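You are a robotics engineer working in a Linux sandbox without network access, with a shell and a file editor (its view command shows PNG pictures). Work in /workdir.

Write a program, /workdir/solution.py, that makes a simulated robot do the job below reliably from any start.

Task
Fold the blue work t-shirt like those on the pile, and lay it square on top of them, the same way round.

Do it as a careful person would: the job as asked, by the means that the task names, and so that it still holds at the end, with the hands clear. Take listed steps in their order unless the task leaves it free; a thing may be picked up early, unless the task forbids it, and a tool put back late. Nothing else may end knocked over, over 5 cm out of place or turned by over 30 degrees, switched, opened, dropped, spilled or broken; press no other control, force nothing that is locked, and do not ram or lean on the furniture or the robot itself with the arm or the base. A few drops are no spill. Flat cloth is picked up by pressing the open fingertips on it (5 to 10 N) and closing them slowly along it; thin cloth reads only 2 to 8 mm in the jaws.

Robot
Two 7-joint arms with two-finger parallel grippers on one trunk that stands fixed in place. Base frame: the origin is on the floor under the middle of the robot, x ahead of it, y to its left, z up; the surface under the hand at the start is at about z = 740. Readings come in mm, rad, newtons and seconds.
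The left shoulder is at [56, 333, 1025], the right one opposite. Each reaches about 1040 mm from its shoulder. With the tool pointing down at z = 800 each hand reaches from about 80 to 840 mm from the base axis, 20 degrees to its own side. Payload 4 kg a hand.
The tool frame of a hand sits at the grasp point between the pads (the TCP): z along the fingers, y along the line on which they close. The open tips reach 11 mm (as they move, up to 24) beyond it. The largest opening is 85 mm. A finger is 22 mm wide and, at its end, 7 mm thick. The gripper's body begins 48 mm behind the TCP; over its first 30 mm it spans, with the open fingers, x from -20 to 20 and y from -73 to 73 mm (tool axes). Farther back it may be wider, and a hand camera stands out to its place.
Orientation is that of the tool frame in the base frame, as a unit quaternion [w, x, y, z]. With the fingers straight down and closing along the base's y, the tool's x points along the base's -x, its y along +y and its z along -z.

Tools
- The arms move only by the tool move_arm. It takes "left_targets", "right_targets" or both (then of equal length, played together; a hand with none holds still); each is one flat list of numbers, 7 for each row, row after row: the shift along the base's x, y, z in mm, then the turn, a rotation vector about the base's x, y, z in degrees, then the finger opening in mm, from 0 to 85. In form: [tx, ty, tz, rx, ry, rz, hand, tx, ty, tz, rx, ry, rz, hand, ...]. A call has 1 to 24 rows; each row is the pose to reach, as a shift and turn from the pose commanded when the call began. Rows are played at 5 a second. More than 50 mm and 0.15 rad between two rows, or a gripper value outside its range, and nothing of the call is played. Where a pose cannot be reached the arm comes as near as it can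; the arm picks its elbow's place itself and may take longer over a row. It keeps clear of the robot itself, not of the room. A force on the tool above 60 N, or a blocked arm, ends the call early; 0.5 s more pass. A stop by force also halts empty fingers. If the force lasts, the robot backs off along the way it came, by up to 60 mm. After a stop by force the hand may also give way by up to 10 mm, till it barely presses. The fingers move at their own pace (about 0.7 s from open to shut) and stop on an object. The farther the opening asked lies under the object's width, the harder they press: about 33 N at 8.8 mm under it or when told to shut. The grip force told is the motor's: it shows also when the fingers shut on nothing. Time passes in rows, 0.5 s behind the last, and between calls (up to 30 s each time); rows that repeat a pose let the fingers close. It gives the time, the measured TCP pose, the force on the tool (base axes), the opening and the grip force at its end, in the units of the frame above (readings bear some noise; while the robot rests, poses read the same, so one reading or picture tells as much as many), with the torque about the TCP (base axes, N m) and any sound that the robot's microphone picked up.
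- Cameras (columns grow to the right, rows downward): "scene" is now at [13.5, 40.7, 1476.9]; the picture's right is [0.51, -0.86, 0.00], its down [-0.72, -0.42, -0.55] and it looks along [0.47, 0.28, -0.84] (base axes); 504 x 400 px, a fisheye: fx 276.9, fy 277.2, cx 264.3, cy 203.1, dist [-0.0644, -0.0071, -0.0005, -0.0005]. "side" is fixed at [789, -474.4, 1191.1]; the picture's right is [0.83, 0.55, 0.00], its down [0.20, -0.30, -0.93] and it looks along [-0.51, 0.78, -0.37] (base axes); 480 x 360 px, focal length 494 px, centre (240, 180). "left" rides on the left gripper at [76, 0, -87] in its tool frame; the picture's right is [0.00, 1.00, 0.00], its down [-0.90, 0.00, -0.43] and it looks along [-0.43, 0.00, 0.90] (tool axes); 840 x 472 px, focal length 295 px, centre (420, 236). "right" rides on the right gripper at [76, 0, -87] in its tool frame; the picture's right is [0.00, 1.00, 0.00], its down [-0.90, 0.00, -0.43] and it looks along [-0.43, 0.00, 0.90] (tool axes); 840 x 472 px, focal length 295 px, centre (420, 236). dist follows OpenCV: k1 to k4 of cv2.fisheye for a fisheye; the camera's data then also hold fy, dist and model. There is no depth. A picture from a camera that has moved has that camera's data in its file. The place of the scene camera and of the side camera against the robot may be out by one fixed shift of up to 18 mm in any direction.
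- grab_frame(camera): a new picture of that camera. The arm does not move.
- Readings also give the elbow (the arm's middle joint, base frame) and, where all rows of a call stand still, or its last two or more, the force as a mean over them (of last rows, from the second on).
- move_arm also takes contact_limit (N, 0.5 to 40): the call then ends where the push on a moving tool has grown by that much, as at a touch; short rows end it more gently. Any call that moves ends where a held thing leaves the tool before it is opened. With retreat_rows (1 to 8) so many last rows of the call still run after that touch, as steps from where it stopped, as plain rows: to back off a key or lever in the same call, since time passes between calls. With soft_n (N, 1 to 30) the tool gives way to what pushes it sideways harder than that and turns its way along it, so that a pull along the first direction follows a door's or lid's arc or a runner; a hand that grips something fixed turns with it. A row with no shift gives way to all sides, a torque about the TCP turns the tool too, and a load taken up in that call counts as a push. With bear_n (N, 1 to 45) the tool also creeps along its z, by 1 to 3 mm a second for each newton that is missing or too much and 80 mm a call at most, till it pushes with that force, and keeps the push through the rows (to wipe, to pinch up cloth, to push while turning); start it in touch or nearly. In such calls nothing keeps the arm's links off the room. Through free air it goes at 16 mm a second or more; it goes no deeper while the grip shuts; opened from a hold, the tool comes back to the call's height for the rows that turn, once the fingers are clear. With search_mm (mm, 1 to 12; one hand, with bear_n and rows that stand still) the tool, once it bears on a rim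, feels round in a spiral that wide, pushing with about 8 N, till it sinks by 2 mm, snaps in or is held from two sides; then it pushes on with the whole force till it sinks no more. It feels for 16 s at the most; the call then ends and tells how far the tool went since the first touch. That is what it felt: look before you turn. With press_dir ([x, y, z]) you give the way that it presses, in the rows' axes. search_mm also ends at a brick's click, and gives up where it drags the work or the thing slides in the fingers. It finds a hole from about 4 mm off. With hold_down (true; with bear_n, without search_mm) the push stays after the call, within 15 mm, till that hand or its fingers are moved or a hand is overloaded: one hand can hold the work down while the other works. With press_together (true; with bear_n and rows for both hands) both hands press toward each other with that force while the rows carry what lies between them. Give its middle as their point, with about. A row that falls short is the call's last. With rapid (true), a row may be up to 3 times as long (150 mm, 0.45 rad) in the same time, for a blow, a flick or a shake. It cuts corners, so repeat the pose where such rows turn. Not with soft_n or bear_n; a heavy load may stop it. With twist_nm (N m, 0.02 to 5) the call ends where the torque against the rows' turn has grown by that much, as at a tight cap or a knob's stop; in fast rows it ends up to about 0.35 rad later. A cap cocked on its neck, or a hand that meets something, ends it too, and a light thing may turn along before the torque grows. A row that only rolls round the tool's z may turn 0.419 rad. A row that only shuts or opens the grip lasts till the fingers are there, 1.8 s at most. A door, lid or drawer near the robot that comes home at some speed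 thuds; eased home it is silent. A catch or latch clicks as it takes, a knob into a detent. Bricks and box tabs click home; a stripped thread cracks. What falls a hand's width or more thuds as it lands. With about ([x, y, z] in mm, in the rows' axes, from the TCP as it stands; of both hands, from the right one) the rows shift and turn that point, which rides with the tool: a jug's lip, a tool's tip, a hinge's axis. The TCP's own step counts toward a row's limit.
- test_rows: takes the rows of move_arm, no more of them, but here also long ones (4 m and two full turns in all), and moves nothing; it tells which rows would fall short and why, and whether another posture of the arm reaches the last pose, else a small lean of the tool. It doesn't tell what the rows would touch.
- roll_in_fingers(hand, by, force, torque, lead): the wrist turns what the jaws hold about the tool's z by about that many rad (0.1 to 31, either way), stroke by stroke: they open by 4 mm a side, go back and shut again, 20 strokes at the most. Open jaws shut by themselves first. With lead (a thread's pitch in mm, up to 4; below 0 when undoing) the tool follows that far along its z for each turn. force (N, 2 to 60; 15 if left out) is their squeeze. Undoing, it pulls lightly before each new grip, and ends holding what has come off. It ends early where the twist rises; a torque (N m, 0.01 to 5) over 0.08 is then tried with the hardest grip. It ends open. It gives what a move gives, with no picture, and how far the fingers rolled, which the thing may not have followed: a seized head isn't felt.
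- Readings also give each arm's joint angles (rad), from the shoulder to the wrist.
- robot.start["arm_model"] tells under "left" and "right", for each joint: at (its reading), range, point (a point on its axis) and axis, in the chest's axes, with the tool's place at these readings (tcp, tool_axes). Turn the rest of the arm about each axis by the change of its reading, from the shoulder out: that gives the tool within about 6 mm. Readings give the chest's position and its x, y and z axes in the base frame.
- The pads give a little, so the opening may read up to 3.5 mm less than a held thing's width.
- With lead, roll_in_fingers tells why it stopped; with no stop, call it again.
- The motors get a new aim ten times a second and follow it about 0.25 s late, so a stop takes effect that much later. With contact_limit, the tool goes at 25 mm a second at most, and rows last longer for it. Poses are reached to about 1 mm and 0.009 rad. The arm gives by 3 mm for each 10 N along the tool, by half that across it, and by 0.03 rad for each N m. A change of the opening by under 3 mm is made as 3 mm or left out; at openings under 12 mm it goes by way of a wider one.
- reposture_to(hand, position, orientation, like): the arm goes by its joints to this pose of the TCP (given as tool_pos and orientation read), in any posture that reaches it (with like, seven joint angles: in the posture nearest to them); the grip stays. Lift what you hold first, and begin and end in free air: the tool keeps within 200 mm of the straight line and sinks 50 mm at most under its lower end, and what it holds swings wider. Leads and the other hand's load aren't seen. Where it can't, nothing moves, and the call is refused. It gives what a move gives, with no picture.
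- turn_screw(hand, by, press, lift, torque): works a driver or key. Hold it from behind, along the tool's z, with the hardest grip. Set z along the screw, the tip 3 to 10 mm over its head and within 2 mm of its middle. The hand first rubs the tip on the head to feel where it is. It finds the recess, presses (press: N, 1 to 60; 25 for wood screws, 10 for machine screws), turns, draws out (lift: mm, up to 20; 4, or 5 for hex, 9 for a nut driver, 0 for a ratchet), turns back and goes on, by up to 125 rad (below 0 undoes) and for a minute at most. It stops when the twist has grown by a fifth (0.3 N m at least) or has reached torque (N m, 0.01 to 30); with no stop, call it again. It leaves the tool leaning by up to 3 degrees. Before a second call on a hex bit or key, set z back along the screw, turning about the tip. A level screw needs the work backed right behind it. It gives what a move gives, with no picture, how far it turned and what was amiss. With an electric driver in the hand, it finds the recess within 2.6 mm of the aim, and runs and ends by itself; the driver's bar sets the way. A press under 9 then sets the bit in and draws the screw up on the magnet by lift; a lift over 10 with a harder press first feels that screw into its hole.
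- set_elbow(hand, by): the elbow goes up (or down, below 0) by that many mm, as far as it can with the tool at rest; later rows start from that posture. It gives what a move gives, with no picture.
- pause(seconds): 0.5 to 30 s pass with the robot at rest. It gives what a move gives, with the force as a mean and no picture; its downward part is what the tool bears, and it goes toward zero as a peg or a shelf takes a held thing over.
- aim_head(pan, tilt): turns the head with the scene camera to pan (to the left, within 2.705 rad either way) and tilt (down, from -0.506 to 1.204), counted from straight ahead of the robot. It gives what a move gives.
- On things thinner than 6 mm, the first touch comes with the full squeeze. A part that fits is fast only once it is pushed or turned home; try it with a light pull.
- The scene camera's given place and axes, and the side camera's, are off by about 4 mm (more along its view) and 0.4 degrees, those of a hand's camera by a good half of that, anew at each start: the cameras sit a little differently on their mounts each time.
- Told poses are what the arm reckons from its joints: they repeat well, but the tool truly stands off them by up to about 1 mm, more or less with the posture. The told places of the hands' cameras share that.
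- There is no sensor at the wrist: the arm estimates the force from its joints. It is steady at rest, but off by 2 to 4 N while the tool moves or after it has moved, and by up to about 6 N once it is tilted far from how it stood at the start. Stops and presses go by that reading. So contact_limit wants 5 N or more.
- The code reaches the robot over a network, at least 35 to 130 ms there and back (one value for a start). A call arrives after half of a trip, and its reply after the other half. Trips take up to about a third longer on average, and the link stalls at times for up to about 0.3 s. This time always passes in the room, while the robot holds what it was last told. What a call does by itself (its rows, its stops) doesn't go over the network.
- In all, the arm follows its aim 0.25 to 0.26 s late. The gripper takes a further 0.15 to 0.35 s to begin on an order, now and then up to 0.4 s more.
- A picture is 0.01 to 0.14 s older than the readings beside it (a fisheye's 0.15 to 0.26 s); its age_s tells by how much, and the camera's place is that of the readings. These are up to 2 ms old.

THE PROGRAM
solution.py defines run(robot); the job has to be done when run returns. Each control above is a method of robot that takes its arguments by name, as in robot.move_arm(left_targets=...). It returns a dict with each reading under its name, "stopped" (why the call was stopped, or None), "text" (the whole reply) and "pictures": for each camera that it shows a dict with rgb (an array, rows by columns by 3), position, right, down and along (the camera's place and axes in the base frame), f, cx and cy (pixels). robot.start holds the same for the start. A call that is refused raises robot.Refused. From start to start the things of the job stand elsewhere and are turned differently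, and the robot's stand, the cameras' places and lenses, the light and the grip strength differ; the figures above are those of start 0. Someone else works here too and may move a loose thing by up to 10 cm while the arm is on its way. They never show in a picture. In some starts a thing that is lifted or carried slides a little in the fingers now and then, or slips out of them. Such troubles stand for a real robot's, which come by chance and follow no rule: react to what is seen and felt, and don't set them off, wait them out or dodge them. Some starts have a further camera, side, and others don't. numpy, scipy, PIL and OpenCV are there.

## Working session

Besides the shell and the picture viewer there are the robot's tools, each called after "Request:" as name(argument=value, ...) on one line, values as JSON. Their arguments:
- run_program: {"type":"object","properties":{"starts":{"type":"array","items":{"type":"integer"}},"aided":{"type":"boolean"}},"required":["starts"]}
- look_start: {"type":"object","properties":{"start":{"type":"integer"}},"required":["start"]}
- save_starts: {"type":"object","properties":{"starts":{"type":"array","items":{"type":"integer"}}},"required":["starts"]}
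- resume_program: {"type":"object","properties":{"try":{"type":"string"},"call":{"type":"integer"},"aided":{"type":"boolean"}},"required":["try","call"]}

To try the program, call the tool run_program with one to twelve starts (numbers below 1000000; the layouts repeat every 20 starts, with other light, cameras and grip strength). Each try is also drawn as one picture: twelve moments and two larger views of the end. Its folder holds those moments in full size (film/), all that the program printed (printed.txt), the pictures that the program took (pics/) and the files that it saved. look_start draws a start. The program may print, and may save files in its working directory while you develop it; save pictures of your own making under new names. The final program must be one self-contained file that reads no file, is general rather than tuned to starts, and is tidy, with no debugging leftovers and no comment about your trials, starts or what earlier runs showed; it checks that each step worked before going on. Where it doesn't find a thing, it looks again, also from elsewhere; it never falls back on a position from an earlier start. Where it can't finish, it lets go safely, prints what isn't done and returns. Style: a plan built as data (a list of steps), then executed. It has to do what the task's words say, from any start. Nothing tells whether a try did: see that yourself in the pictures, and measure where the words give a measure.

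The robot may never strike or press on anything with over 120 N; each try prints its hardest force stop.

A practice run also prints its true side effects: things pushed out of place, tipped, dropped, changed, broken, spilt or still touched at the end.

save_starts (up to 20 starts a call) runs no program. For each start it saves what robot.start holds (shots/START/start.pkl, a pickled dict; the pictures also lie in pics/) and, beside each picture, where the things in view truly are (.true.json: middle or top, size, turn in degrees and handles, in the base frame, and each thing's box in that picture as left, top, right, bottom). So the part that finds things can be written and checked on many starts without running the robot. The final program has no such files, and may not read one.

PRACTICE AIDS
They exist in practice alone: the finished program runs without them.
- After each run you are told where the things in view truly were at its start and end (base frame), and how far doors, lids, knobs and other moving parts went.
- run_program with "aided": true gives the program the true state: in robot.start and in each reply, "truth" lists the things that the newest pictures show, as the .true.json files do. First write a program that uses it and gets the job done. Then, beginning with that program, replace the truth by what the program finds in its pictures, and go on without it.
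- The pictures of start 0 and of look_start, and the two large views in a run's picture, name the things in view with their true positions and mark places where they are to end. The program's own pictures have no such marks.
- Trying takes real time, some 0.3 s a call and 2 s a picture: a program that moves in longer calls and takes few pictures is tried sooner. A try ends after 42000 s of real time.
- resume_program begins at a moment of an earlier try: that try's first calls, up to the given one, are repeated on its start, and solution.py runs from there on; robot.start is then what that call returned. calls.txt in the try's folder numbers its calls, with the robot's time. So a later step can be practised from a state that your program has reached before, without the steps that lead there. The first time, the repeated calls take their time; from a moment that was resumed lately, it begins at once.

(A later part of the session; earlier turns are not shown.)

```bash
cd /workdir && cat src/c_steps.py
```

```text
# ------------------------------------------------------------------ handwork

Grip = namedtuple("Grip", "place yaw tilt", defaults=(0.0,))


class Job:
    """What is known of the table, and the moves that the steps are made of."""

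    def __init__(self, robot):
        self.arms = Arms(robot)
        self.table = NOMINAL_TABLE
        self.open_x = 500.0         # hands move sideways only nearer than this
        self.near = self.far = self.left = self.right = self.middle = self.room = None
        self.pile = self.pile_top = self.stack = None
        self.pushed = 0.0           # how far the pile has been pushed to its left
        self.view = self.shirt = None
        self.heading = 0.0          # from the shirt's hem or fold toward its collar
        self.faults = []

    def way_out(self, hand):
        x, y, z = self.arms.tip(hand)
        ways = [Way(np.array([x, y, max(z, self.table + 120)]))]
        return ways + [Way(np.array([self.open_x, y, max(z, self.table + 220)]))] * int(x > self.open_x)

    def way_in(self, hand, place, yaw, opening):
        ways = self.way_out(hand)
        if np.linalg.norm(self.arms.tip(hand)[:2] - place) < 200:
            ways = ways[:1]
        elif place[0] > self.open_x:
            ways.append(Way(np.array([self.open_x, place[1], self.table + 220]), yaw, opening))
        return ways + [Way(lifted(place, self.table + 120), yaw, opening)]

    def take_pictures(self, y):
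        """Two pictures from high over the table, of its near and of its far half."""
        arms, ends = self.arms, {"left": parked("left"), "right": looking(y, 10)}
        arms.move({hand: self.way_out(hand) + [end] for hand, end in ends.items()})
        for hand, end in ends.items():
            if arms.is_wound_up(hand):
                arms.unwind(hand, end)
        near_half = arms.picture("right")
        arms.move({"right": looking(y, 28)})
        return [near_half, arms.picture("right")]

    def see_shirt(self):
        frame, length, width = self.pile
        corners = frame.at(np.array([-1, -1, 1, 1]) * (length / 2 + 12) + 6, np.array([-1, 1, 1, -1]) * (width / 2 + 10))
        for y in self.middle + self.pushed / 2 + np.array([-60, -260, 140]):
            view = TopView(self.take_pictures(y), self.table + 5)
            found = blobs(view.cloth & ~view.hidden_by(corners, self.pile_top), 15000)
            if found:
                self.view, self.shirt = view, Shape(found[0])
                return self.shirt
        raise Trouble("the shirt is not to be seen")

    def see_pile(self, frame, top):
        """The outline of the pile around a rough frame."""
        for y in frame.origin[1] + np.array([0, 80]):
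            view = TopView(self.take_pictures(y), top - 10)
            for mask in blobs(view.cloth & ~grown(self.shirt.mask, 10) if self.shirt else view.cloth, 50000):
                box = Shape(mask).box(frame)
                if 300 < box.length < 460 and 220 < box.width < 360:
                    self.view = view
                    return box
        raise Trouble("the pile's outline is not to be seen")

    def is_unmoved(self, hand, place):
        """Whether the hand's camera sees the cloth around a place as it was at the last look."""
        before, now = self.view.cloth, TopView([self.arms.picture(hand)], self.view.level)
        around = (np.linalg.norm(GRID - place, axis=-1) < 55) & now.seen & ~(grown(before, 14) & grown(~before, 14))
        return (before != now.cloth)[around].sum() <= 0.3 * around.sum()

    def set_down(self, grips, opening, freedom=45, thickness=0.0, force=7, check=True):
        """Brings the open fingertips down on places and presses them on."""
        arms, ends = self.arms, {}
        for hand, grip in grips.items():
            tip = lifted(grip.place, self.table + thickness + 7 - shortening(opening))
            pose, yaw = (level_pose(hand, tip, grip.yaw, freedom, grip.tilt) if freedom
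                         else (natural_pose(hand, tip, grip.yaw), grip.yaw))
            sag = np.abs(pose.as_matrix()[2, :2]) @ [11, opening / 2 + 3]
            ends[hand] = Way(tip + [0, 0, sag], yaw, opening, pose)
        arms.move({hand: self.way_in(hand, end.tip[:2], end.yaw, opening) for hand, end in ends.items()})
        if check and not all(self.is_unmoved(hand, grip.place) for hand, grip in grips.items()):
            raise Trouble("the shirt has been moved")
        arms.move({hand: [end._replace(tip=end.tip + [0, 0, 25]), end] for hand, end in ends.items()})
        arms.press(grips, force)

    def feel_height(self, place, about):
        arms = self.arms
        arms.move({"right": self.way_in("right", place, 0, 36) + [Way(lifted(place, about + 22))]})
        if not arms.touch_down("right", self.table - 30):
            raise Trouble("the hand found nothing under it")
        arms.press(["right"], 5)
        return arms.tip("right")[2]

    def take(self, grip_for, hands, opening, least=1.2, **setting):
        """Presses the open fingertips on the cloth and closes them along it; a hand that gets too little tries wider."""
        arms = self.arms
        for attempt in range(3):
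            wide = opening + 12 * attempt
            self.set_down({hand: grip_for(hand, wide) for hand in hands}, wide, check=attempt == 0, **setting)
            arms.shut_slowly(hands, 7)
            empty = [hand for hand in hands if arms.width(hand) < max(least, 2.0 * (arms.squeeze(hand) < 12))]
            arms.holding |= set(hands) - set(empty)
            if not empty:
                return
            arms.set_fingers(empty, opening)
            hands = empty
        raise Trouble("the cloth did not come into the fingers")

    def pinch(self, grips, opening=38):
        """Pinches the cloth up at given places, and farther inside if that fails."""
        def grip_for(hand, wide):
            place, yaw, _ = grips[hand]
            return Grip(place + 0.75 * (wide - opening) * unit(self.shirt.centre - place), yaw)
        self.take(grip_for, list(grips), opening)

    def take_edge(self, edge, outward, half, tilt, least):
        """Takes all layers at an edge that runs across a frame, with one finger of each hand just beyond it."""
        def grip_for(hand, wide):
            inside = edge.at(-outward * 80, SIDE[hand] * half)
            beyond = self.shirt.reach(inside + np.outer([-10, 0, 10], edge.v), outward * edge.u).max() + 8
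            if outward < 0:
                beyond = min(beyond, (inside[0] - self.near - 6) / edge.u[0])
            return Grip(inside + outward * (beyond - wide / 2) * edge.u, edge.angle - 90, -outward * tilt)
        self.take(grip_for, HANDS, 52, least, freedom=9, thickness=3, force=8)

    def release(self, hands, opening=34, brush=(0, 0), aside=(0, 0)):
        """Opens the fingers, brushes along the cloth, rises and steps aside."""
        self.arms.set_fingers(hands, opening)
        self.arms.move({hand: [Way(self.arms.tip(hand) + lifted(shift, z)) for shift, z in
                               ((brush, 0), (brush, 85), (aside, 120))] for hand in hands})

    def carry(self, path, half, yaw=None, skew=0.0, **options):
        """Moves both hands side by side along (frame, z, slope) entries.

        With skew the left hand holds that much more cloth than the mean, and the right one that much less.
        It is made up for in the direction of the slope, which is 0 ahead and 90 upward.
        """
        def way(side, frame, z, slope=90):
            ahead, up = side * skew * toward(slope)
            return Way(lifted(frame.at(ahead, side * half), z + up), None if yaw is None else frame.angle + yaw)
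        self.arms.move({hand: [way(SIDE[hand], *entry) for entry in path] for hand in HANDS}, **options)

    def fold_over(self, targets, height=20, **leaving):
        """Takes what the hands hold over in an arch to the targets, and lets go."""
        ways = {}
        for hand, target in targets.items():
            start, end = self.arms.tip(hand), lifted(target, self.table + height)
            rise = np.array([0, 0, 8 + 0.38 * np.linalg.norm(end - start)])
            ways[hand] = [Way(start + share * (end - start) + up * rise)
                          for share, up in ((0.1, 0.32), (0.5, 1), (0.88, 0.36), (1, 0))]
        self.arms.move(ways, step=32)
        self.release(targets, **leaving)

    def slide(self, grips, frames, opening):
        """Presses the fingertips on the cloth and slides it from the first frame through the others."""
        arms, start = self.arms, frames[0]
        self.set_down(grips, opening, freedom=0, thickness=5, force=5)
        frames = [one.part_way(other, share) for one, other in zip(frames, frames[1:])
                  for share in np.linspace(0, 1, 2 + int(abs(other.angle - one.angle) / 16))[1:]]
        arms.move({hand: [Way(lifted(frame.at(*start.local(grip.place)), arms.tip(hand)[2]),
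                              grip.yaw + frame.angle - start.angle) for frame in frames]
                   for hand, grip in grips.items()}, step=28, bear_n=5, press_dir=DOWN)
        arms.move({hand: arms.raised(hand, 90) for hand in grips})

    def push_pile(self, shift):
        """Pushes the pile that far to its left (or right) with the sides of the open fingers."""
        arms, side = self.arms, np.sign(shift)
        frame, _, width = self.stack or self.pile

        def beside(v):
            tip = lifted(frame.at(0, v), self.table - 2)
            return Way(tip, frame.angle - 90, 85, level_pose("right", tip, frame.angle - 90, 0, pitch=-15 * side)[0])
        start = -side * (width / 2 + 20)
        overhang = -side * beside(start).pose.apply([0, 0, 1])[:2] @ frame.v
        entry = beside(start - side * 50 * max(overhang, 0))
        arms.move({"right": self.way_in("right", entry.tip[:2], entry.yaw, 85)
                   + [entry._replace(tip=lifted(entry.tip, self.pile_top + 20))]})
        arms.touch_down("right", self.table - 2)
        if arms.tip("right")[2] > self.table + 8:
            raise Trouble("the fingers did not get down beside the pile")
        end = shift - side * (self.pile.width / 2 + 11)
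        arms.move({"right": [beside(v) for v in np.linspace(start, end, 2 + int(abs(shift) / 55))[1:]]}, step=14)
        back = lifted(-side * 10 * frame.v, 0)
        arms.move({"right": [arms.shifted("right", back), Way(arms.tip("right") + back + [0, 0, 110])]})
        seen = self.see_pile(frame.moved(0, shift), self.pile_top)
        self.pushed += frame.local(seen.frame.origin)[1]
        return seen

    def let_go(self):
        """Lays down what is still held, on the free table if it hangs high, and takes the hands away."""
        arms, held = self.arms, sorted(self.arms.holding)
        free = [hand for hand in HANDS if hand not in held]
        arms.holding.clear()
        with suppress(Trouble):
            if free and held:
                arms.set_fingers(free, 40)
                arms.move({hand: self.way_out(hand) + [parked(hand)] for hand in free})
            if any(arms.tip(hand)[2] > self.table + 280 for hand in held):
                y = self.middle + self.pushed / 2
                places = {hand: (self.near + 250, y + SIDE[hand] * 130 * (len(held) - 1)) for hand in held}
                arms.move({hand: Way(lifted(place, arms.tip(hand)[2])) for hand, place in places.items()})
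            if held:
                arms.move({hand: arms.raised(hand, min(self.pile_top + 15 - arms.tip(hand)[2], 0)) for hand in held})
        with suppress(Trouble):
            arms.set_fingers(HANDS, 40)
            arms.move({hand: self.way_out(hand) for hand in HANDS})


# --------------------------------------------------------------------- steps

LENGTH = 678.0              # of the shirt pulled straight, from its hem to the tips of its collar
HANG = 630.0                # from the grips at the hem to the shoulders
LAY = 610.0                 # how far the hands come back as they lay the shirt out
BITE = 30.0                 # what the grip at the hem and the bend of the fold take of the length
# The hands' ways as they open the heap: from the table's near edge, from its middle, and over it.
OPENING = {"left": [(100, 268, 438), (20, 340, 590), (330, 270, 300), (390, 208, 138), (390, 208, 28)],
           "right": [(100, -152, 438), (20, -230, 550), (350, -260, 250), (440, -265, 150), (455, -265, 80)]}
# What the laid-out shirt covers, from the middle of its collar.
OUTLINE = np.array([(-30, 225), (-90, 265), (-160, 265), (-240, 265), (-290, 235), (-420, 230),
                    (-30, -225), (-110, -282), (-220, -282), (-290, -238), (-420, -238)], float)
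LEAD = 0


def survey(job):
    """Finds the pile by its print, feels the heights, and maps the free table."""
    arms = job.arms
    ahead = np.mean([arms.robot.start[hand + "_tool_pos"][1] for hand in HANDS])
    arms.unwind("left", parked("left"))
    arms.unwind("right", looking(ahead, 10))
    for y in ahead + np.array([0, -400, 400]):
        view = TopView(job.take_pictures(y), job.table + 30)
        logos = blobs(grown(view.logo, 10), 4000)
        if logos:
            break
    else:
        raise Trouble("the pile is not to be seen")
    rough = Frame(GRID[logos[0]].mean(axis=0), 0)
    job.pile_top = job.feel_height(rough.origin, job.table + 80)
    frame, length, width = job.pile = job.see_pile(rough, job.pile_top)
    job.right = frame.at(np.array([-length / 2, length / 2]), width / 2 + 8)[:, 1].max()
    job.middle = job.right + 330
    heap = job.see_shirt()
    top, rows = Shape(job.view.surface_around(heap.mask)), np.arange(-60, 61, 10.0)
    job.room = top.depth
    job.near, job.far = (heap.centre[0] + way * np.median(top.reach(Frame(heap.centre, 0).at(0, rows), [way, 0]))
                         for way in (-1, 1))
    job.left = job.middle + np.median(top.reach(Frame((job.near, job.middle), 0).at(np.arange(50, 250, 10.0)), [0, 1]))
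    job.middle, job.open_x = (job.left + job.right) / 2, job.near + 400
    bare = Shape(top.mask & ~heap.mask & (GRID[..., 0] < job.open_x))
    job.table = job.feel_height(bare.points[np.argmax(bare.depth[bare.mask])], job.table + 10)
    job.see_shirt()


def is_spread(shirt):
    """Whether the shirt lies drawn out, with the two corners of its hem toward the robot."""
    across = np.subtract(*shirt.corners(0))
    return shirt.area > 110000 and 300 < np.linalg.norm(across) < 540 and abs(heading(across) - 90) < 35


def open_by_sleeves(job):
    """Lifts the heap by its two loose ends and draws it out, so that the hem comes to lie in front."""
    heap = job.shirt
    if is_spread(heap):
        return
    angle = heading(np.subtract(*heap.corners(0))) - 90
    job.pinch({"left": Grip(heap.farthest(angle + 150, 17), 0), "right": Grip(heap.farthest(angle - 125, 11), 0)}, 40)
    origin = np.array([job.near, job.middle, job.table])
    job.arms.move({hand: [job.arms.raised(hand, 180)] + [Way(origin + point) for point in path[:2]]
                   for hand, path in OPENING.items()}, rest=2)
    job.arms.move({hand: [Way(origin + point) for point in path[2:]] for hand, path in OPENING.items()})
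    job.release(HANDS, 40)
    if not is_spread(job.see_shirt()):
        raise Trouble("the hem does not lie open")


def hem_travel(job):
    """How far the hem has to go up for the fold to leave the length of those on the pile."""
    return 2 * (LENGTH - BITE - job.pile.length - 6)


def landing(job):
    """Where the collar can come down: as far out as the arms reach and the things around allow."""
    best, best_worth = None, -np.inf
    for x in np.arange(min(job.near + 45 + LAY, job.far - 30), job.near + 400, -10):
        for y in job.middle + np.arange(-160, 61, 5):
            frame = Frame((x, y), heading((LAY, min(y - job.right - 255, 0))))
            gap = job.room[cell_of(frame.at(*OUTLINE.T))].min()
            reached = (all(distance(hand, frame.at(0, SIDE[hand] * 200)) < 965 for hand in HANDS)
                       and distance("left", frame.at(NEAREST_X + hem_travel(job) - x, 95)) < 1005)
            worth = x + 2 * min(gap, 35) - 0.01 * abs(y - job.middle) - 300 * (gap == 0)
            if reached and worth > best_worth:
                best, best_worth = frame, worth
    if best is None:
        raise Trouble("there is no room to lay out the shirt")
    return best


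def is_flat(shirt):
    """Whether the body has its full width and both sleeves are out."""
    frame, _ = shirt.spine()
    sleeves, body = frame.at(np.arange(-250, -90, 10.0)), frame.at(np.arange(-440, -290, 10.0))
    return all(shirt.reach(sleeves, side * frame.v).max() > 245 and np.median(shirt.reach(body, side * frame.v)) > 200
               for side in (1, -1))


def lay_face_down(job):
    """Lifts the shirt by its hem and lays it toward the robot, collar first; once more if it is not flat then."""
    for _ in range(2):
        if not is_spread(job.shirt):
            raise Trouble("the hem does not lie open", back_to=open_by_sleeves)
        left, right = job.shirt.corners(0, 24)
        job.pinch({"left": Grip(left, -50), "right": Grip(right, 50)}, 40)
        half = np.clip(np.linalg.norm(left - right) / 2, 190, 200)
        start, land = Frame((left + right) / 2, heading(left - right) - 90), landing(job)
        job.carry([(start.part_way(land, share), job.table + z) for share, z in ((0.28, 240), (0.7, 575), (1, HANG + 45))],
                  half, rest=5)
        end = max(-LAY, (NEAREST_X - land.at(0, -half)[0]) / land.u[0])
        job.carry([(land.moved(u), job.table + z) for u, z in
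                   ((-5 - LEAD, HANG + 12), (end + 100, end + LAY + 120), (end, end + LAY + 15))], half, step=38)
        job.release(HANDS)
        shirt = job.see_shirt()
        if is_flat(shirt) or land.at(end)[0] < job.near + 20:
            break
    if (job.view.logo & shirt.mask).sum() * CELL ** 2 > 1000:
        raise Trouble("the shirt lies face up")
    if shirt.area < 380 * shirt.spine()[1] or shirt.spine()[1] < 400:
        raise Trouble("the shirt does not lie flat")


def fold_in(job, about, spread, half, room=45, forward=0.0):
    """Folds in what stands out beyond half from the middle line, near a place along it. Tells whether anything did."""
    frame, _ = job.shirt.spine()
    places = GRID[(job.shirt.depth > 22) & (job.room > room)]
    u, v = frame.local(places).T
    grips, targets = {}, {}
    for hand, side in SIDE.items():
        best = np.argmax(side * v - (u - about) ** 2 / spread)
        excess = side * v[best] + 22 - half
        if excess > 14:
            grips[hand] = Grip(places[best], -20 * side)
            targets[hand] = frame.at(u[best] + forward, v[best] - side * np.interp(excess, [0, 106, 206], [5, 143, 343]))
    if grips:
        job.pinch(grips)
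        for hand, target in targets.items():
            job.fold_over({hand: target}, aside=SIDE[hand] * 140 * frame.v)
        job.see_shirt()
    return bool(grips)


def check_sides(job, first, last, excess):
    """Makes sure that the sides stand out by no more than excess between two shares of the length from the collar."""
    frame, length = job.shirt.spine()
    along = frame.at(-length * np.linspace(first, last, 30))
    if max(job.shirt.reach(along, side * frame.v).max() for side in (1, -1)) > job.pile.width / 2 + excess:
        raise Trouble("a side still stands out")


def fold_sleeves(job):
    fold_in(job, -150, 150, job.pile.width / 2 - 4, room=60)
    check_sides(job, 0.1, 0.3, 70)


def slide_up(job):
    """Slides the shirt away by its shoulders if its hem hangs over the table's edge."""
    frame, length = job.shirt.spine()
    by = job.near + 20 + LENGTH - frame.origin[0]
    if frame.at(-length)[0] > job.near + 16 or by < 25:
        return
    place = frame.at(by - 120)
    hand = min(HANDS, key=lambda hand: distance(hand, place))
    job.slide({hand: Grip(frame.at(-120), bearing(hand, place))}, [frame, frame.moved(by)], 85)
    if job.see_shirt().spine()[1] < LENGTH - 70:
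        raise Trouble("the hem has not come up on the table")


def fold_lower_sides(job):
    fold_in(job, 60 - job.shirt.spine()[1], 60, job.pile.width / 2 - 26, forward=8)
    check_sides(job, 0.85, 0.95, 50)


def straighten_sides(job):
    """Draws in the sides where they still bulge."""
    for _ in range(3):
        if not fold_in(job, -330, 4000, job.pile.width / 2 - 4):
            return
    check_sides(job, 0.1, 0.95, 40)


def fold_in_half(job):
    """Draws the hem taut toward the robot and folds it up below the collar."""
    arms, (frame, length) = job.arms, job.shirt.spine()
    job.heading = frame.angle
    if length > job.pile.length + 60:
        left, right = (np.median(job.shirt.reach(frame.at(np.arange(30, 80, 10.0) - length), side * frame.v))
                       for side in (1, -1))
        middle, half = (left - right) / 2, max((left + right) / 2 - 24, 85)
        job.take_edge(frame.moved(-length, middle), -1, half, tilt=5, least=2.4)
        held = np.mean([frame.local(arms.tip(hand))[0] for hand in HANDS])
        nearest = (NEAREST_X - frame.at(0, middle + np.array([-half, half]))[:, 0].min()) / frame.u[0]
        farthest = next(u for u in np.arange(0, -500, -5.0) if distance("left", frame.at(u, half)) < 1005)
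        taut = max(min(held - 100, farthest - hem_travel(job)), nearest)
        job.carry([(frame.moved(taut, middle), job.table + 14)], half, step=28)
        slack = max(np.clip(LENGTH - length, 0, 35) - (held - taut), 0)
        end = min(taut + hem_travel(job) - slack, farthest)
        job.fold_over({hand: frame.at(end, side * half) for hand, side in SIDE.items()}, height=30,
                      brush=22 * frame.u, aside=22 * frame.u)
        job.see_shirt()
    if abs(pack(job).length - job.pile.length) > 60:
        raise Trouble("the folded shirt has not the length of those on the pile")


def pack(job):
    return job.shirt.box(Frame(job.shirt.centre, job.heading))


def pile_shift(job, reach=1005):
    """How far the pile has to come to the left for both hands to reach over its far end."""
    frame, length, _ = job.pile
    return next(shift for shift in np.arange(0, 700, 10.0)
                if distance("left", frame.at(length / 2 + 25, shift + 105)) < reach)


def turn_round(job):
    """Turns the folded shirt on the table, a quarter at a time, till its collar lies toward the robot."""
    last_y = min(job.right + max(255, pile_shift(job) + 215), job.left - 165)
    y = min(last_y, job.left - 255)
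    quarters = [([Frame((job.near + 250, y), -90)], (-115, 90), (95, -90)),
                ([Frame((job.near + 185, at), -180) for at in sorted({y, last_y})], (-115, -90), (95, 90))]
    for goals, left, right in quarters:
        if job.heading > goals[0].angle + 20:
            frame = pack(job).frame
            job.slide({"left": Grip(frame.at(*left), 45), "right": Grip(frame.at(*right), 45)}, [frame] + goals, 40)
            job.heading = goals[0].angle
            job.see_shirt()
            if abs(pack(job).length - job.pile.length) > 60:
                raise Trouble("the shirt has not turned as it should")


def bring_pile_near(job):
    """Looks at the pile again, and pushes it toward the shirt if the left hand cannot reach over it."""
    job.pile = job.see_pile(job.pile.frame, job.pile_top)
    gap = job.pile.frame.local(job.shirt.points)[:, 1].min() - job.pile.width / 2
    shift = min(pile_shift(job), gap - 35)
    if shift > 0:
        job.pile = job.push_pile(shift + 10)
        job.see_shirt()
    if pile_shift(job, 1060) > 0:
        raise Trouble("the pile is out of reach")


def lay_on_pile(job):
    """Lifts the folded shirt by its fold and lays it on the pile, collar first and face up."""
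    arms, (frame, length, width) = job.arms, pack(job)
    fold, half = frame.moved(-length / 2, turn=180), min(width / 2 - 35, 100)
    job.take_edge(fold, 1, half, tilt=11, least=5)
    left, right = (fold.local(arms.tip(hand))[0] for hand in HANDS)
    start, skew = fold.moved((left + right) / 2), np.clip((left - right) / 2, -12, 12)
    hang = np.clip(length, job.pile.length - 20, job.pile.length + 30) - 14
    end = job.pile.frame.moved(7 - hang / 2)
    over, top = end.moved(hang + 15), job.pile_top
    job.carry([(start.moved(-10), job.table + 90, 20), (start.moved(-60), job.table + 260, 60),
               (start.moved(-60), top + hang + 34), (over.moved(-10), top + hang + 34), (over, top + hang + 24)],
              half + 2, -90, skew, step=40, rest=3)
    job.carry([(over.moved(-3), top + hang), (end.moved(60), top + 72, 150), (end, top + 15, 180)],
              half + 2, -90, skew, step=35)
    job.release(HANDS, 40)
    job.shirt, job.pile_top = None, top + 20


def check_pile(job):
    """Makes sure that the shirt lies face up on the pile, with its edges on the pile's."""
    frame, length, width = job.pile
    job.stack = job.see_pile(frame, job.pile_top)
    ends = np.array([[-1, 1, 0, 0], [0, 0, -1, 1]]) / 2
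    edges = frame.local(job.stack.frame.at(*(ends * [[job.stack.length], [job.stack.width]])))
    off = np.abs(edges.T * np.abs(2 * ends) - ends * [[length], [width]]).max()
    if off > 25:
        job.faults.append("an edge of the shirt lies %.0f mm off the pile's" % off)
    if (job.view.logo & (np.linalg.norm(GRID - frame.origin, axis=-1) < 130)).sum() * CELL ** 2 < 1000:
        job.faults.append("the shirt's print does not show on top")


def put_pile_back(job):
    for _ in range(3):
        if abs(job.pushed) < 25:
            return
        job.stack = job.push_pile(-job.pushed)
    raise Trouble("the pile does not go back to its place")


PLAN = [
    ("find the pile, the shirt and the free table", survey),
    ("open the shirt by its sleeves", open_by_sleeves),
    ("lay it out face down", lay_face_down),
    ("fold in the sleeves", fold_sleeves),
    ("bring the hem on to the table", slide_up),
    ("fold in the lower sides", fold_lower_sides),
    ("straighten the sides", straighten_sides),
    ("fold it in half", fold_in_half),
    ("turn it round on the table", turn_round),
    ("bring the pile within reach", bring_pile_near),
    ("lay the shirt on the pile", lay_on_pile),
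    ("check how it lies", check_pile),
    ("put the pile back in its place", put_pile_back),
]
RETRIES, MOST_SETBACKS = 2, 5


def run(robot):
    job, setbacks, index, upset = Job(robot), Counter(), 0, False
    steps = [step for _, step in PLAN]
    while index < len(PLAN):
        name, step = PLAN[index]
        print("step:", name)
        try:
            if upset and 0 < index <= steps.index(lay_on_pile):
                job.see_shirt()
            step(job)
            index, upset = index + 1, False
        except Trouble as trouble:
            print("trouble:", trouble)
            setbacks[name] += 1
            job.let_go()
            if setbacks[name] > RETRIES or sum(setbacks.values()) > MOST_SETBACKS:
                break
            index, upset = steps.index(trouble.back_to or step), True
    left_over = job.faults + [name for name, _ in PLAN[index:]]
    print("not done: " + "; ".join(left_over) if left_over else "done")
```

```bash
cd /workdir && cat src/dev_tail.py src/variants.py dev/build.sh dev/looks.py dev/lg.sh dev/wid.py dev/dry.py; ls runs | tail -30
```

```text
# ======================= development only =======================
import time as _time, traceback as _tb
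_LOG = open("log.txt", "w")
def print(*a):
    _LOG.write(" ".join(str(np.round(x, 1).tolist() if isinstance(x, (np.ndarray, float, np.floating)) else x) for x in a) + "\n"); _LOG.flush()
class _Spy:
    def __init__(s, robot):
        s._r, s.start, s.Refused, s._n, s._t = robot, robot.start, robot.Refused, 0, _time.time()
    def __getattr__(s, name):
        def call(**kw):
            import sys
            f, names = sys._getframe(1), []
            while f and len(names) < 2:
                if f.f_code.co_name not in ("_play", "move", "<genexpr>", "call", "picture", "set_fingers", "<dictcomp>", "press", "shut_slowly", "_call", "take"): names.append(f.f_code.co_name)
                f = f.f_back
            if names[-1] == "lay_on_pile" and not getattr(_Spy, "aimed", 0):
                _Spy.aimed = 1; s._r.aim_head(pan=-0.65, tilt=0.6); s._n += 1
            r = getattr(s._r, name)(**kw); s._n += 1
            if name == "grab_frame":
                for t in r.get("truth", []) or []:
                    if "work" in t["name"] and r["pictures"][kw["camera"]]["along"][0] > 0 and r["pictures"][kw["camera"]]["position"][2] > 1300:
                        print("     truth", {k: np.round(v).astype(int).tolist() for k, v in t.items() if k in ("centre", "size", "own_corners", "neck", "top_z", "yaw")}, t.get("lies_open"), "pic", s._n)
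                return r
            out = f"{s._n} [{names[1] if len(names) > 1 else ''}.{names[0]}] real {_time.time() - s._t:.0f} t {r['t']:.1f} " + ("TOUCH" if "changed by" in (r["stopped"] or "") else (r["stopped"] or "")[:80])
            for h in HANDS:
                if h + "_targets" in kw or kw.get("hand") == h:
                    w, x, y, z = r[h + "_orientation"]; R = Rotation.from_quat([x, y, z, w])
                    out += f" | {h[0]} {np.round(np.array(r[h + '_tool_pos']) + R.apply([0, 0, TIP])).astype(int).tolist()} lean {np.degrees(np.arccos(min(1, -R.apply([0, 0, 1])[2]))):.0f} F {r[h + '_wrist_force']} w {r[h + '_grip_width']} g {r[h + '_finger_force']}"
                    j = r[h + "_joint angles"]
                    if max(abs(j[0]), abs(j[2]), abs(j[4]), abs(j[6]) - 0.8) > 2 or j[1] < -0.5: out += f" J {np.round(j, 1).tolist()}"
            extra = [l for l in r["text"].split("\n") if "short" in l or "sound" in l or "microphone" in l or "could not" in l]
            print(out, *(extra or ()))
            if names[0] == "carry" and kw["left_targets"][-7:] == kw["left_targets"][-14:-7]: s._r.grab_frame(camera="scene"); s._n += 1
            return r
        return call
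_run = run
def run(robot):
    p = list(robot.start["left_tool_pos"]) + list(robot.start["right_tool_pos"])
    k = min(_POSES, key=lambda k: sum(abs(a - b) for a, b in zip(_POSES[k], p)), default=None)
    globals().update(VARIANTS.get(k, {}))
    print("variant", k, VARIANTS.get(k))
    try:
        _run(_Spy(robot))
    except Exception:
        print(_tb.format_exc())
VARIANTS = {80: {}, 84: {}, 95: {}, 82: dict(LEAD=35), 81: dict(LEAD=35), 99: dict(LEAD=35)}
#!/bin/bash
cd /workdir/src
python3 - > /tmp/poses.py <<'X'
import pickle
exec(open('variants.py').read())
print('_POSES =', {k: [float(x) for h in ('left', 'right') for x in pickle.load(open(f'../shots/{k}/start.pkl', 'rb'))[h + '_tool_pos']] for k in VARIANTS})
X
cat a_base.py b_vision.py c_steps.py variants.py /tmp/poses.py dev_tail.py > ../solution.py
# usage: looks.py RUN cols width start[:from[:to]]...   mosaics of each look, in the T frame
exec(open('/workdir/dev/vt.py').read())
def looks(run,k):
    fs=[f for f in sorted(glob.glob(f'/workdir/runs/{run}_start{k}/pics/*_right.json')) if '/000_' not in f]
    fs=[f for f in fs if json.load(open(f))['position'][2]>1290]
    return [(fs[i].split('/')[-1][:3],[geo.load(f[:-5]+'.png') for f in fs[i:i+2]]) for i in range(0,len(fs)-1,2)]
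if __name__=='__main__':
    run,n,w=sys.argv[1],int(sys.argv[2]),int(sys.argv[3]); ims=[];lab=[]
    for a in sys.argv[4:]:
        a=[int(x) for x in a.split(':')]; k=a[0]; dx,dy=OFF[k%20]
        for name,P in looks(run,k)[(a[1] if len(a)>1 else 4):(a[2] if len(a)>2 else None)]:
            pile=P[0]['position'][1]-dy<-100 and OFF[k%20][1]>-560 and abs(P[0]['position'][1]-70)>5
            y=P[0]['position'][1]-dy if pile else 85
            v=TopView(P,795 if pile else 745); c=Canvas(v.rgb,220+dx,1010+dx,y-400+dy,y+400+dy,1.0,0.7)
            ims.append(geo.grid(c.im[:,:,::-1],220,1010,y-400,y+400,1.0)); lab.append(f'{k}:{name}')
        while len(ims)%n and os.environ.get('PAD'): ims.append(ims[-1]*0); lab.append('')
    mont(ims,'/workdir/v/m.png',n,w,lab)
#!/bin/bash
r=$1; shift
for k in "$@"; do echo "== $k"; sed -E 's/real [0-9]+ //; s/F \[[^]]*\] //g' /workdir/runs/${r}_start$k/log.txt | grep -vE "take_pictures|\.release\]|set_down\] " | sed -E "s/'own_corners'/oc/; s/'//g" | cut -c1-230; done
# usage: wid.py RUN_start:strip_index:end_index ... : half widths of strip, pack and end along the length
exec(open('/workdir/dev/looks.py').read().split("if __name__")[0])
ims=[];lab=[]
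for a in sys.argv[1:]:
    a=a.split(':'); r,k=a[0].split('_'); k=int(k); dx,dy=OFF[k%20]; L=dict(looks(r,k)); print(a[0])
    us=np.arange(-60,-661,-40.)
    for i,n in enumerate(a[1:]):
        end=i==len(a)-2; v=TopView(L[n],790 if end else 745)
        m=[m for m in blobs(v.cloth,50000)]
        m=min(m,key=lambda m:abs(GRID[m][:,1].mean()-dy-(-352 if end else 50))); sh=Shape(m)
        if end or sh.area<130000: b=sh.box(Frame(sh.centre,0)); f=b.frame.moved(b.length/2); ln=b.length
        else: f,ln=sh.spine()
        u=us[us>-ln+10]; l,rr=(sh.reach(f.at(u),s*f.v) for s in (1,-1))
        print(f'  {n} len {ln:.0f} W',' '.join(f'{x:3.0f}' for x in l+rr),'| l',' '.join(f'{x:3.0f}' for x in l))
        c=Canvas(v.rgb,sh.centre[0]-(230 if ln<450 else 350),sh.centre[0]+(230 if ln<450 else 350),sh.centre[1]-200,sh.centre[1]+200,0.8,0.65)
        if end: ims.append(c.im); lab.append(a[0]+':'+n)
mont(ims,'/workdir/v/m.png',5,390,lab)
import sys,pickle,runpy,numpy as np,json,glob,os,cv2
from scipy.spatial.transform import Rotation as Rot
OFF = {0:(0,0),1:(0,-400),2:(-50,-150),3:(0,-100),4:(-100,-100),5:(-100,-100),6:(-50,-450),7:(-50,-350),8:(0,0),9:(-100,-100),10:(0,-300),11:(0,0),12:(0,-100),13:(0,0),14:(-100,-100),15:(50,-550),16:(-100,-100),17:(0,0),18:(-100,-400),19:(-100,-450)}
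def rect(x0,x1,y0,y1): return np.array([[x0,y0],[x0,y1],[x1,y1],[x1,y0]],float)
def sym(h): h=np.array(h,float); return np.vstack([h,h[::-1]*[1,-1]])
def place(p,o,a): c,s=np.cos(np.radians(a)),np.sin(np.radians(a)); return p@np.array([[c,s],[-s,c]])+o
TOP=[(-24,0),(-20,50),(0,80),(-18,95)]
class Fake:
    class Refused(Exception): pass
    def __init__(s,k):
        s.start=pickle.load(open(f'/workdir/shots/{k}/start.pkl','rb')); s.st=dict(s.start); s.st['stopped']=None; s.off=np.array(OFF[k%20],float)
        s.pile=np.array([481,-352.])+s.off; s.ptop=779; s.said=set()
        s.shirt=np.array([[445,-45],[470,-10],[450,50],[520,110],[490,150],[530,195],[570,160],[700,130],[715,0],[530,-80]],float)+s.off
        s.o,s.a,s.len=None,0,650
    def R(s,h): q=s.st[h+'_orientation']; return Rot.from_quat(list(q[1:])+[q[0]])
    def tip(s,h): return np.array(s.st[h+'_tool_pos'])+s.R(h).apply([0,0,22])
    def step(s):
        f=sys._getframe(); names=[]
        while f: names.append(f.f_code.co_name); f=f.f_back
        return names[names.index('run')-1], names
    def say(s,*a):
        if a[:3] not in s.said: s.said.add(a[:3]); print('   ',*a)
    def move_arm(s,**kw):
        step,names=s.step(); s.st['stopped']=None; tr={}; before={h:s.tip(h) for h in('left','right')}
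        for h in('left','right'):
            q0=s.R(h); p0=np.array(s.st[h+'_tool_pos'])
            if h+'_targets' not in kw: tr[h]=(p0[None],Rot.concatenate([q0])); continue
            r=np.array(kw[h+'_targets']).reshape(-1,7);assert len(r)<=24 and np.isfinite(r).all()
            a=np.vstack([np.zeros(7),r])
            assert np.linalg.norm(np.diff(a[:,:3],axis=0),axis=1).max()<=50,'step'
            R=Rot.from_rotvec(a[:,3:6],degrees=True);assert (R[1:]*R[:-1].inv()).magnitude().max()<=0.15,'turn'
            tr[h]=(p0+a[:,:3],R*q0)
            n=np.linalg.norm(p0+a[:,:3]-(R*q0).apply([0,0,310.])-[60,330 if h=='left' else -330,1025],axis=1)
            if n.max()>722 or n.min()<262: s.say('reach',step,h,round(n.min()),round(n.max()),np.round(p0+r[-1,:3]))
            s.st[h+'_tool_pos']=list(p0+r[-1,:3]);rows=len(r)
            q=(R[-1]*q0).as_quat();s.st[h+'_orientation']=[q[3],*q[:3]]
            s.st[h+'_grip_width']=max(r[-1,6],3);s.st[h+'_finger_force']=30
            if 'press' in names:
                lean=np.degrees(np.arccos(min(1,-s.R(h).apply([0,0,1])[2])))
                if lean>24: s.say('lean',step,h,round(lean))
            if 'contact_limit' in kw:
                t=s.tip(h); z=s.ptop if (np.abs(t[:2]-s.pile)<[180,138]).all() else (729 if r[-1,6]>80 else 741)
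                if t[2]<z:
                    s.st[h+'_tool_pos'][2]+=z-t[2]; s.st['stopped']='changed by'
                    lean=np.degrees(np.arccos(min(1,-s.R(h).apply([0,0,1])[2])))
                    if lean>24: s.say('lean',step,h,round(lean))
        pts=np.array([[0,0,0],[0,0,-80],[0,0,-160],[0,0,-240],[0,0,-310],[76,0,-87.]])
        P={h:np.stack([tr[h][0]+tr[h][1].apply(p) for p in pts],1) for h in tr}
        d=np.linalg.norm(P['left'][:,:,None]-P['right'][:,None],axis=-1).min()
        if d<135: s.say('close',step,'',round(d))
        for h in P:
            q=P[h]-[*s.off,0]
            if ((q[...,0]>795-35+0.3*(q[...,2]-740))&(q[...,1]>312-50)&(q[...,2]<1040)).any(): s.say('stand',step,h)
        s.st['t']+=rows*0.2+0.6
        mid=(s.tip('left')+s.tip('right'))[:2]/2
        if step=='open_by_sleeves' and 'release' in names: s.shirt=place(sym([(0,0),(0,290),(-60,290),(-80,235),(-340,220),(-340,0)]),s.off+[700,122],3)
        if step=='lay_face_down' and 'carry' in names and s.tip('left')[2]>1400: s.a=np.degrees(np.arctan2(*(s.tip('left')-s.tip('right'))[1::-1]))-90; s.o=mid
        if step=='lay_face_down' and 'carry' in names and s.tip('left')[2]<800:
            s.len=min(np.linalg.norm(s.o-mid)+24,s.o[0]-300-s.off[0]); s.half=TOP+[(-80,230),(-150,285),(-280,260),(-285,235),(-999,225),(-999,0)]; s.say('landing','','',np.round(s.o-s.off),round(s.a),round(s.len))
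        if step=='fold_sleeves' and 'release' in names: s.half=TOP+[(-40,138),(-250,142),(-600,225),(-999,225),(-999,0)]
        if step=='slide_up' and 'slide' in names and s.o[0]<980+s.off[0]: s.o=place(np.array([[985+s.off[0]-s.o[0],0]]),s.o,s.a)[0]; s.len=670
        if step=='fold_lower_sides' and 'release' in names: s.half=TOP+[(-40,138),(-250,142),(-400,175),(-600,120),(-999,120),(-999,0)]
        if step=='straighten_sides' and 'release' in names: s.half=TOP+[(-40,138),(-250,142),(-999,130),(-999,0)]
        if step=='fold_in_half' and 'release' in names and s.len>400: s.half=TOP+[(-40,138),(-999,140),(-999,0)]; s.len=370; s.o=place(np.array([[100.,0]]),mid,s.a)[0]
        if step.startswith('turn_') and 'slide' in names and 'bear_n' in kw and 'press' not in names: s.a=-90 if s.a>-45 else -180; s.o=place(np.array([[195.,0]]),mid,s.a)[0]
        if step=='lay_on_pile' and 'carry' in names and np.abs(mid-s.pile)[1]<50: s.o=None; s.shirt=None; s.ptop=799
        for h in tr:
            if h+'_targets' in kw and 'take_edge' in names and kw[h+'_targets'][-1]==0: s.st[h+'_grip_width']=8
        if 'push_pile' in names and 'contact_limit' not in kw and s.tip('right')[2]<745 and before['right'][2]<745:
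            y=s.tip('right')[1]; s.pile[1]=max(s.pile[1],y+149) if before['right'][1]<s.pile[1] else min(s.pile[1],y-149); s.say('pile',step,'',np.round(s.pile-s.off))
        if s.o is not None and hasattr(s,'half'): s.shirt=place(np.maximum(sym(s.half),[-s.len,-999]),s.o,s.a)
        return dict(s.st)
    def reposture_to(s,hand,position,orientation,like=None):
        s.st[hand+'_tool_pos']=position;s.st[hand+'_orientation']=orientation;s.st[hand+'_joint angles']=like;return dict(s.st)
    def aim_head(s,**kw): return dict(s.st)
    def grab_frame(s,camera):
        if camera=='scene': return {'truth':[{'name':'work','own_corners':[[680+s.off[0],s.off[1]+40,742]]*4}],'pictures':{'scene':dict(along=[0,0,0])}}
        R=s.R(camera); c=dict(position=np.array(s.st[camera+'_tool_pos'])+R.apply([76,0,-87]),right=R.apply([0,1,0]),down=R.apply([-.903,0,-.43]),along=R.apply([-.43,0,.903]),f=295,cx=420,cy=236)
        u,v=np.meshgrid((np.arange(840)-420)/295,(np.arange(472)-236)/295); d=c['along']+u[...,None]*c['right']+v[...,None]*c['down']
        im=np.full((472,840,3),130,np.uint8); o=s.off
        pile=place(sym(TOP+[(-40,138),(-360,138),(-360,0)]),s.pile+[180,0],0)
        for poly,z,col in ((rect(300,990,-510,730)+o,740,(205,175,125)),(rect(795,990,312,730)+o,740,(220,220,220)),(rect(330,680,457,720)+o,740,(120,120,130)),(s.shirt,744,(50,80,150)),(pile,s.ptop-10,(50,80,150)),(rect(-25,15,-85,85)+s.pile,s.ptop,(230,230,230))):
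            if poly is None: continue
            m=cv2.fillPoly(np.zeros((2400,1200),np.uint8),[np.int32(poly+[0,1400])],1)
            t=(z-c['position'][2])/np.minimum(d[...,2],-1e-3); P=c['position'][:2]+t[...,None]*d[...,:2]+[0,1400]
            im[cv2.remap(m,np.float32(P[...,0]),np.float32(P[...,1]),cv2.INTER_NEAREST)>0]=col
        return {'pictures':{camera:dict(c,rgb=im)}}
    def __getattr__(s,n): raise AttributeError(n)
os.makedirs('/tmp/dry',exist_ok=True);os.chdir('/tmp/dry')
for k in sys.argv[1:]:
    print('layout',k); f=Fake(int(k));runpy.run_path('/workdir/solution.py')['run'](f);print('   t',round(f.st['t']),flush=True); os.system('grep -A22 Traceback log.txt; grep -E "trouble|done" log.txt')
018_start42
018_start44
018_start52
018_start59
020_start60
020_start62
020_start63
020_start64
020_start65
020_start68
021_start42
022_start44
023_start60
023_start62
023_start63
023_start64
023_start65
023_start68
024_start1
024_start15
024_start18
024_start19
024_start4
024_start6
026_start80
026_start81
026_start82
026_start84
026_start95
026_start99
```

```bash
cd /workdir && PAD=1 python3 dev/looks.py 026 5 380 84; ls -la v/m.png; bash dev/lg.sh 026 84 | head -150
```

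```text
-rw-r--r-- 1 agent agent 2163836 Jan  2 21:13 v/m.png
== 84
variant 84 {}
step: find the pile, the shirt and the free table
1 [survey.unwind] t 5.8  | l [389, 607, 1101] lean 0 w 85.2 g 0.1
2 [survey.unwind] t 16.2  | r [378, 5, 1203] lean 10 w 85.2 g 0.1
     truth {centre: [431, -21, 777], top_z: 848, oc: [[344, -82, 742], [418, 11, 742], [317, 70, 741], [397, -86, 741]], neck: [513, 103, 742]} 0.1 pic 6
7 [survey.feel_height] t 23.0  | r [361, -458, 842] lean 0 w 36.4 g 0.0
8 [feel_height.touch_down] t 26.4 TOUCH | r [361, -458, 780] lean 0 w 36.4 g 0.0
9 [survey.feel_height] t 27.6  | r [362, -458, 778] lean 0 w 36.8 g 0.2
     truth {centre: [431, -21, 777], top_z: 848, oc: [[344, -82, 742], [418, 11, 742], [317, 70, 741], [397, -86, 741]], neck: [513, 103, 742]} 0.1 pic 13
     truth {centre: [431, -21, 777], top_z: 848, oc: [[344, -82, 742], [418, 11, 742], [317, 70, 741], [397, -86, 741]], neck: [513, 103, 742]} 0.1 pic 17
18 [survey.feel_height] t 41.5  | r [367, 231, 771] lean 0 w 36.0 g 0.1
19 [feel_height.touch_down] t 43.7 TOUCH | r [368, 230, 741] lean 0 w 35.6 g 0.0
20 [survey.feel_height] t 44.9  | r [368, 231, 741] lean 0 w 36.0 g 0.1
     truth {centre: [431, -21, 777], top_z: 848, oc: [[344, -82, 742], [418, 11, 742], [317, 70, 741], [397, -86, 741]], neck: [513, 103, 742]} 0.1 pic 24
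step: open the shirt by its sleeves
30 [open_by_sleeves.pinch] t 61.1  | l [339, 70, 745] lean 0 w 4.0 g 28.8 | r [366, -136, 747] lean 0 w 3.6 g 33.5
31 [run.open_by_sleeves] t 65.5  | l [220, 373, 1327] lean 34 w 4.0 g 29.0 J [-0.1, -0.6, -0.0, 1.3, 0.1, 1.8, 0.2] | r [220, -199, 1288] lean 23 w 3.6 g 33.5
32 [run.open_by_sleeves] t 70.0  | l [591, 241, 765] lean 0 w 4.0 g 28.8 | r [655, -234, 819] lean 0 w 3.6 g 33.0
     truth {centre: [563, 8, 754], top_z: 805, oc: [[364, -199, 742], [321, 240, 753], [562, 250, 754], [658, -273, 749]], neck: [626, 72, 741]} 0.5 pic 38
step: lay it out face down
44 [lay_face_down.pinch] t 91.8  | l [349, 222, 744] lean 0 w 2.3 g 25.9 | r [386, -186, 745] lean 0 w 4.4 g 32.5
45 [lay_face_down.carry] t 97.2  | l [872, 107, 1413] lean 77 w 2.0 g 24.2 | r [838, -293, 1415] lean 68 w 4.0 g 31.6
47 [lay_face_down.carry] t 98.4  | l [872, 107, 1413] lean 77 w 2.0 g 24.3 | r [838, -293, 1414] lean 68 w 4.0 g 30.8
49 [lay_face_down.carry] t 104.0  | l [265, 159, 753] lean 4 w 2.0 g 24.0 | r [230, -241, 755] lean 18 w 4.0 g 31.1
     truth {centre: [565, -79, 746], top_z: 773, oc: [[208, -267, 742], [234, 181, 749], [749, 104, 741], [690, -317, 750]], neck: [841, -100, 742]} 0.9 pic 55
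step: fold in the sleeves
61 [fold_in.pinch] t 124.9  | l [759, 142, 746] lean 3 w 2.9 g 36.8 | r [702, -342, 747] lean 0 w 4.4 g 26.6
62 [fold_in.fold_over] t 127.8  | l [740, -21, 753] lean 12 w 2.9 g 36.5
65 [fold_in.fold_over] t 134.8  | r [722, -129, 758] lean 0 w 4.0 g 25.9
     truth {centre: [574, -69, 750], top_z: 784, oc: [[229, -289, 752], [260, 192, 747], [764, 66, 749], [721, -147, 751]], neck: [843, -100, 742]} 0.6 pic 71
step: bring the hem on to the table
step: fold in the lower sides
77 [fold_in.pinch] t 155.4  | l [289, 167, 744] lean 0 w 3.2 g 27.5 | r [268, -262, 745] lean 11 w 4.0 g 35.1
78 [fold_in.fold_over] t 157.5  | l [288, 0, 758] lean 0 w 3.2 g 27.6
81 [fold_in.fold_over] t 164.9  | r [285, -78, 760] lean 0 w 3.6 g 35.0
     truth {centre: [575, -65, 750], top_z: 785, oc: [[251, -100, 759], [257, -18, 757], [765, 66, 749], [720, -147, 751]], neck: [843, -100, 742]} 0.5 pic 87
step: straighten the sides
93 [fold_in.pinch] t 187.3  | l [580, 71, 747] lean 0 w 7.5 g 6.3 | r [578, -194, 747] lean 0 w 4.8 g 34.6
94 [fold_in.fold_over] t 188.7  | l [576, 46, 757] lean 0 w 3.6 g 36.0
97 [fold_in.fold_over] t 193.6  | r [579, -165, 757] lean 0 w 4.8 g 34.3
     truth {centre: [575, -66, 750], top_z: 784, oc: [[251, -100, 759], [264, -32, 755], [764, 66, 749], [717, -147, 751]], neck: [848, -102, 742]} 0.5 pic 103
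109 [fold_in.pinch] t 215.8  | l [745, 68, 745] lean 5 w 3.6 g 31.9 | r [726, -205, 746] lean 0 w 3.6 g 31.4
110 [fold_in.fold_over] t 217.9  | l [742, 28, 754] lean 9 w 3.6 g 31.8
113 [fold_in.fold_over] t 223.3  | r [728, -178, 757] lean 0 w 3.6 g 31.8
     truth {centre: [577, -66, 750], top_z: 783, oc: [[251, -100, 759], [264, -32, 755], [768, 35, 757], [720, -141, 755]], neck: [852, -105, 742]} 0.5 pic 119
124 [fold_in.pinch] t 246.5  | l [528, 72, 746] lean 1 w 6.8 g 3.6
125 [fold_in.fold_over] t 248.6  | l [525, 48, 757] lean 1 w 3.6 g 36.1
     truth {centre: [577, -66, 750], top_z: 784, oc: [[253, -98, 759], [269, -28, 755], [768, 35, 757], [720, -141, 755]], neck: [852, -105, 742]} 0.5 pic 131
step: fold it in half
137 [fold_in_half.take_edge] t 268.3  | l [266, 59, 746] lean 6 w 3.6 g 37.1 | r [250, -123, 746] lean 6 w 3.2 g 36.4 J [1.0, 0.5, 0.1, 2.4, 0.2, 0.2, -2.8]
138 [fold_in_half.carry] t 269.2  | l [247, 64, 752] lean 1 w 3.6 g 36.8 | r [229, -122, 753] lean 5 w 3.2 g 37.0
139 [fold_in_half.fold_over] t 274.7  | l [797, 11, 768] lean 18 w 3.6 g 36.8 | r [780, -177, 769] lean 7 w 3.2 g 36.3
     truth {centre: [684, -80, 754], top_z: 792, oc: [[789, -141, 756], [785, -22, 751], [761, 41, 753], [724, -152, 753]], neck: [851, -103, 742]} 0.3 pic 145
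step: turn it round on the table
151 [turn_round.slide] t 297.1  | l [543, 74, 750] lean 1 w 40.0 g 1.5 | r [360, -138, 751] lean 0 w 40.0 g 1.1
152 [turn_round.slide] t 298.9  | l [540, 74, 836] lean 1 w 39.6 g 0.1 | r [361, -136, 839] lean 0 w 39.6 g 0.1
     truth {centre: [455, -25, 753], top_z: 785, oc: [[404, -137, 754], [531, -116, 752], [591, -85, 752], [389, -73, 752]], neck: [459, -205, 742]} 0.3 pic 156
162 [turn_round.slide] t 316.4  | l [500, 50, 750] lean 0 w 40.0 g 1.3 | r [292, -132, 752] lean 0 w 40.8 g 1.3
163 [turn_round.slide] t 318.2  | l [500, 49, 837] lean 0 w 39.6 g 0.1 | r [291, -132, 841] lean 0 w 40.8 g 0.0
     truth {centre: [401, -41, 753], top_z: 790, oc: [[290, -2, 756], [308, -112, 752], [341, -172, 753], [352, 20, 752]], neck: [211, -55, 742]} 0.3 pic 167
step: bring the pile within reach
     truth {centre: [401, -41, 753], top_z: 790, oc: [[290, -2, 756], [308, -112, 752], [341, -172, 753], [352, 20, 752]], neck: [211, -55, 742]} 0.3 pic 171
step: lay the shirt on the pile
178 [lay_on_pile.take_edge] t 342.6  | l [543, 68, 752] lean 11 w 7.2 g 33.6 | r [553, -127, 752] lean 11 w 7.5 g 34.7
179 [lay_on_pile.carry] t 348.8  | l [567, -340, 1158] lean 47 w 6.0 g 28.3 | r [573, -545, 1160] lean 7 w 6.0 g 29.8
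180 [lay_on_pile.carry] t 350.8  | l [577, -339, 1148] lean 47 w 6.0 g 28.3 | r [583, -545, 1150] lean 7 w 6.0 g 29.8
182 [lay_on_pile.carry] t 354.7  | l [213, -354, 796] lean 19 w 4.8 g 24.0 | r [221, -560, 794] lean 0 w 6.4 g 31.1
step: check how it lies
     truth {centre: [357, -449, 793], top_z: 823, oc: [[468, -385, 790], [450, -486, 791], [429, -583, 780], [437, -377, 796]], neck: [561, -448, 781]} 0.3 pic 188
step: put the pile back in its place
done
```

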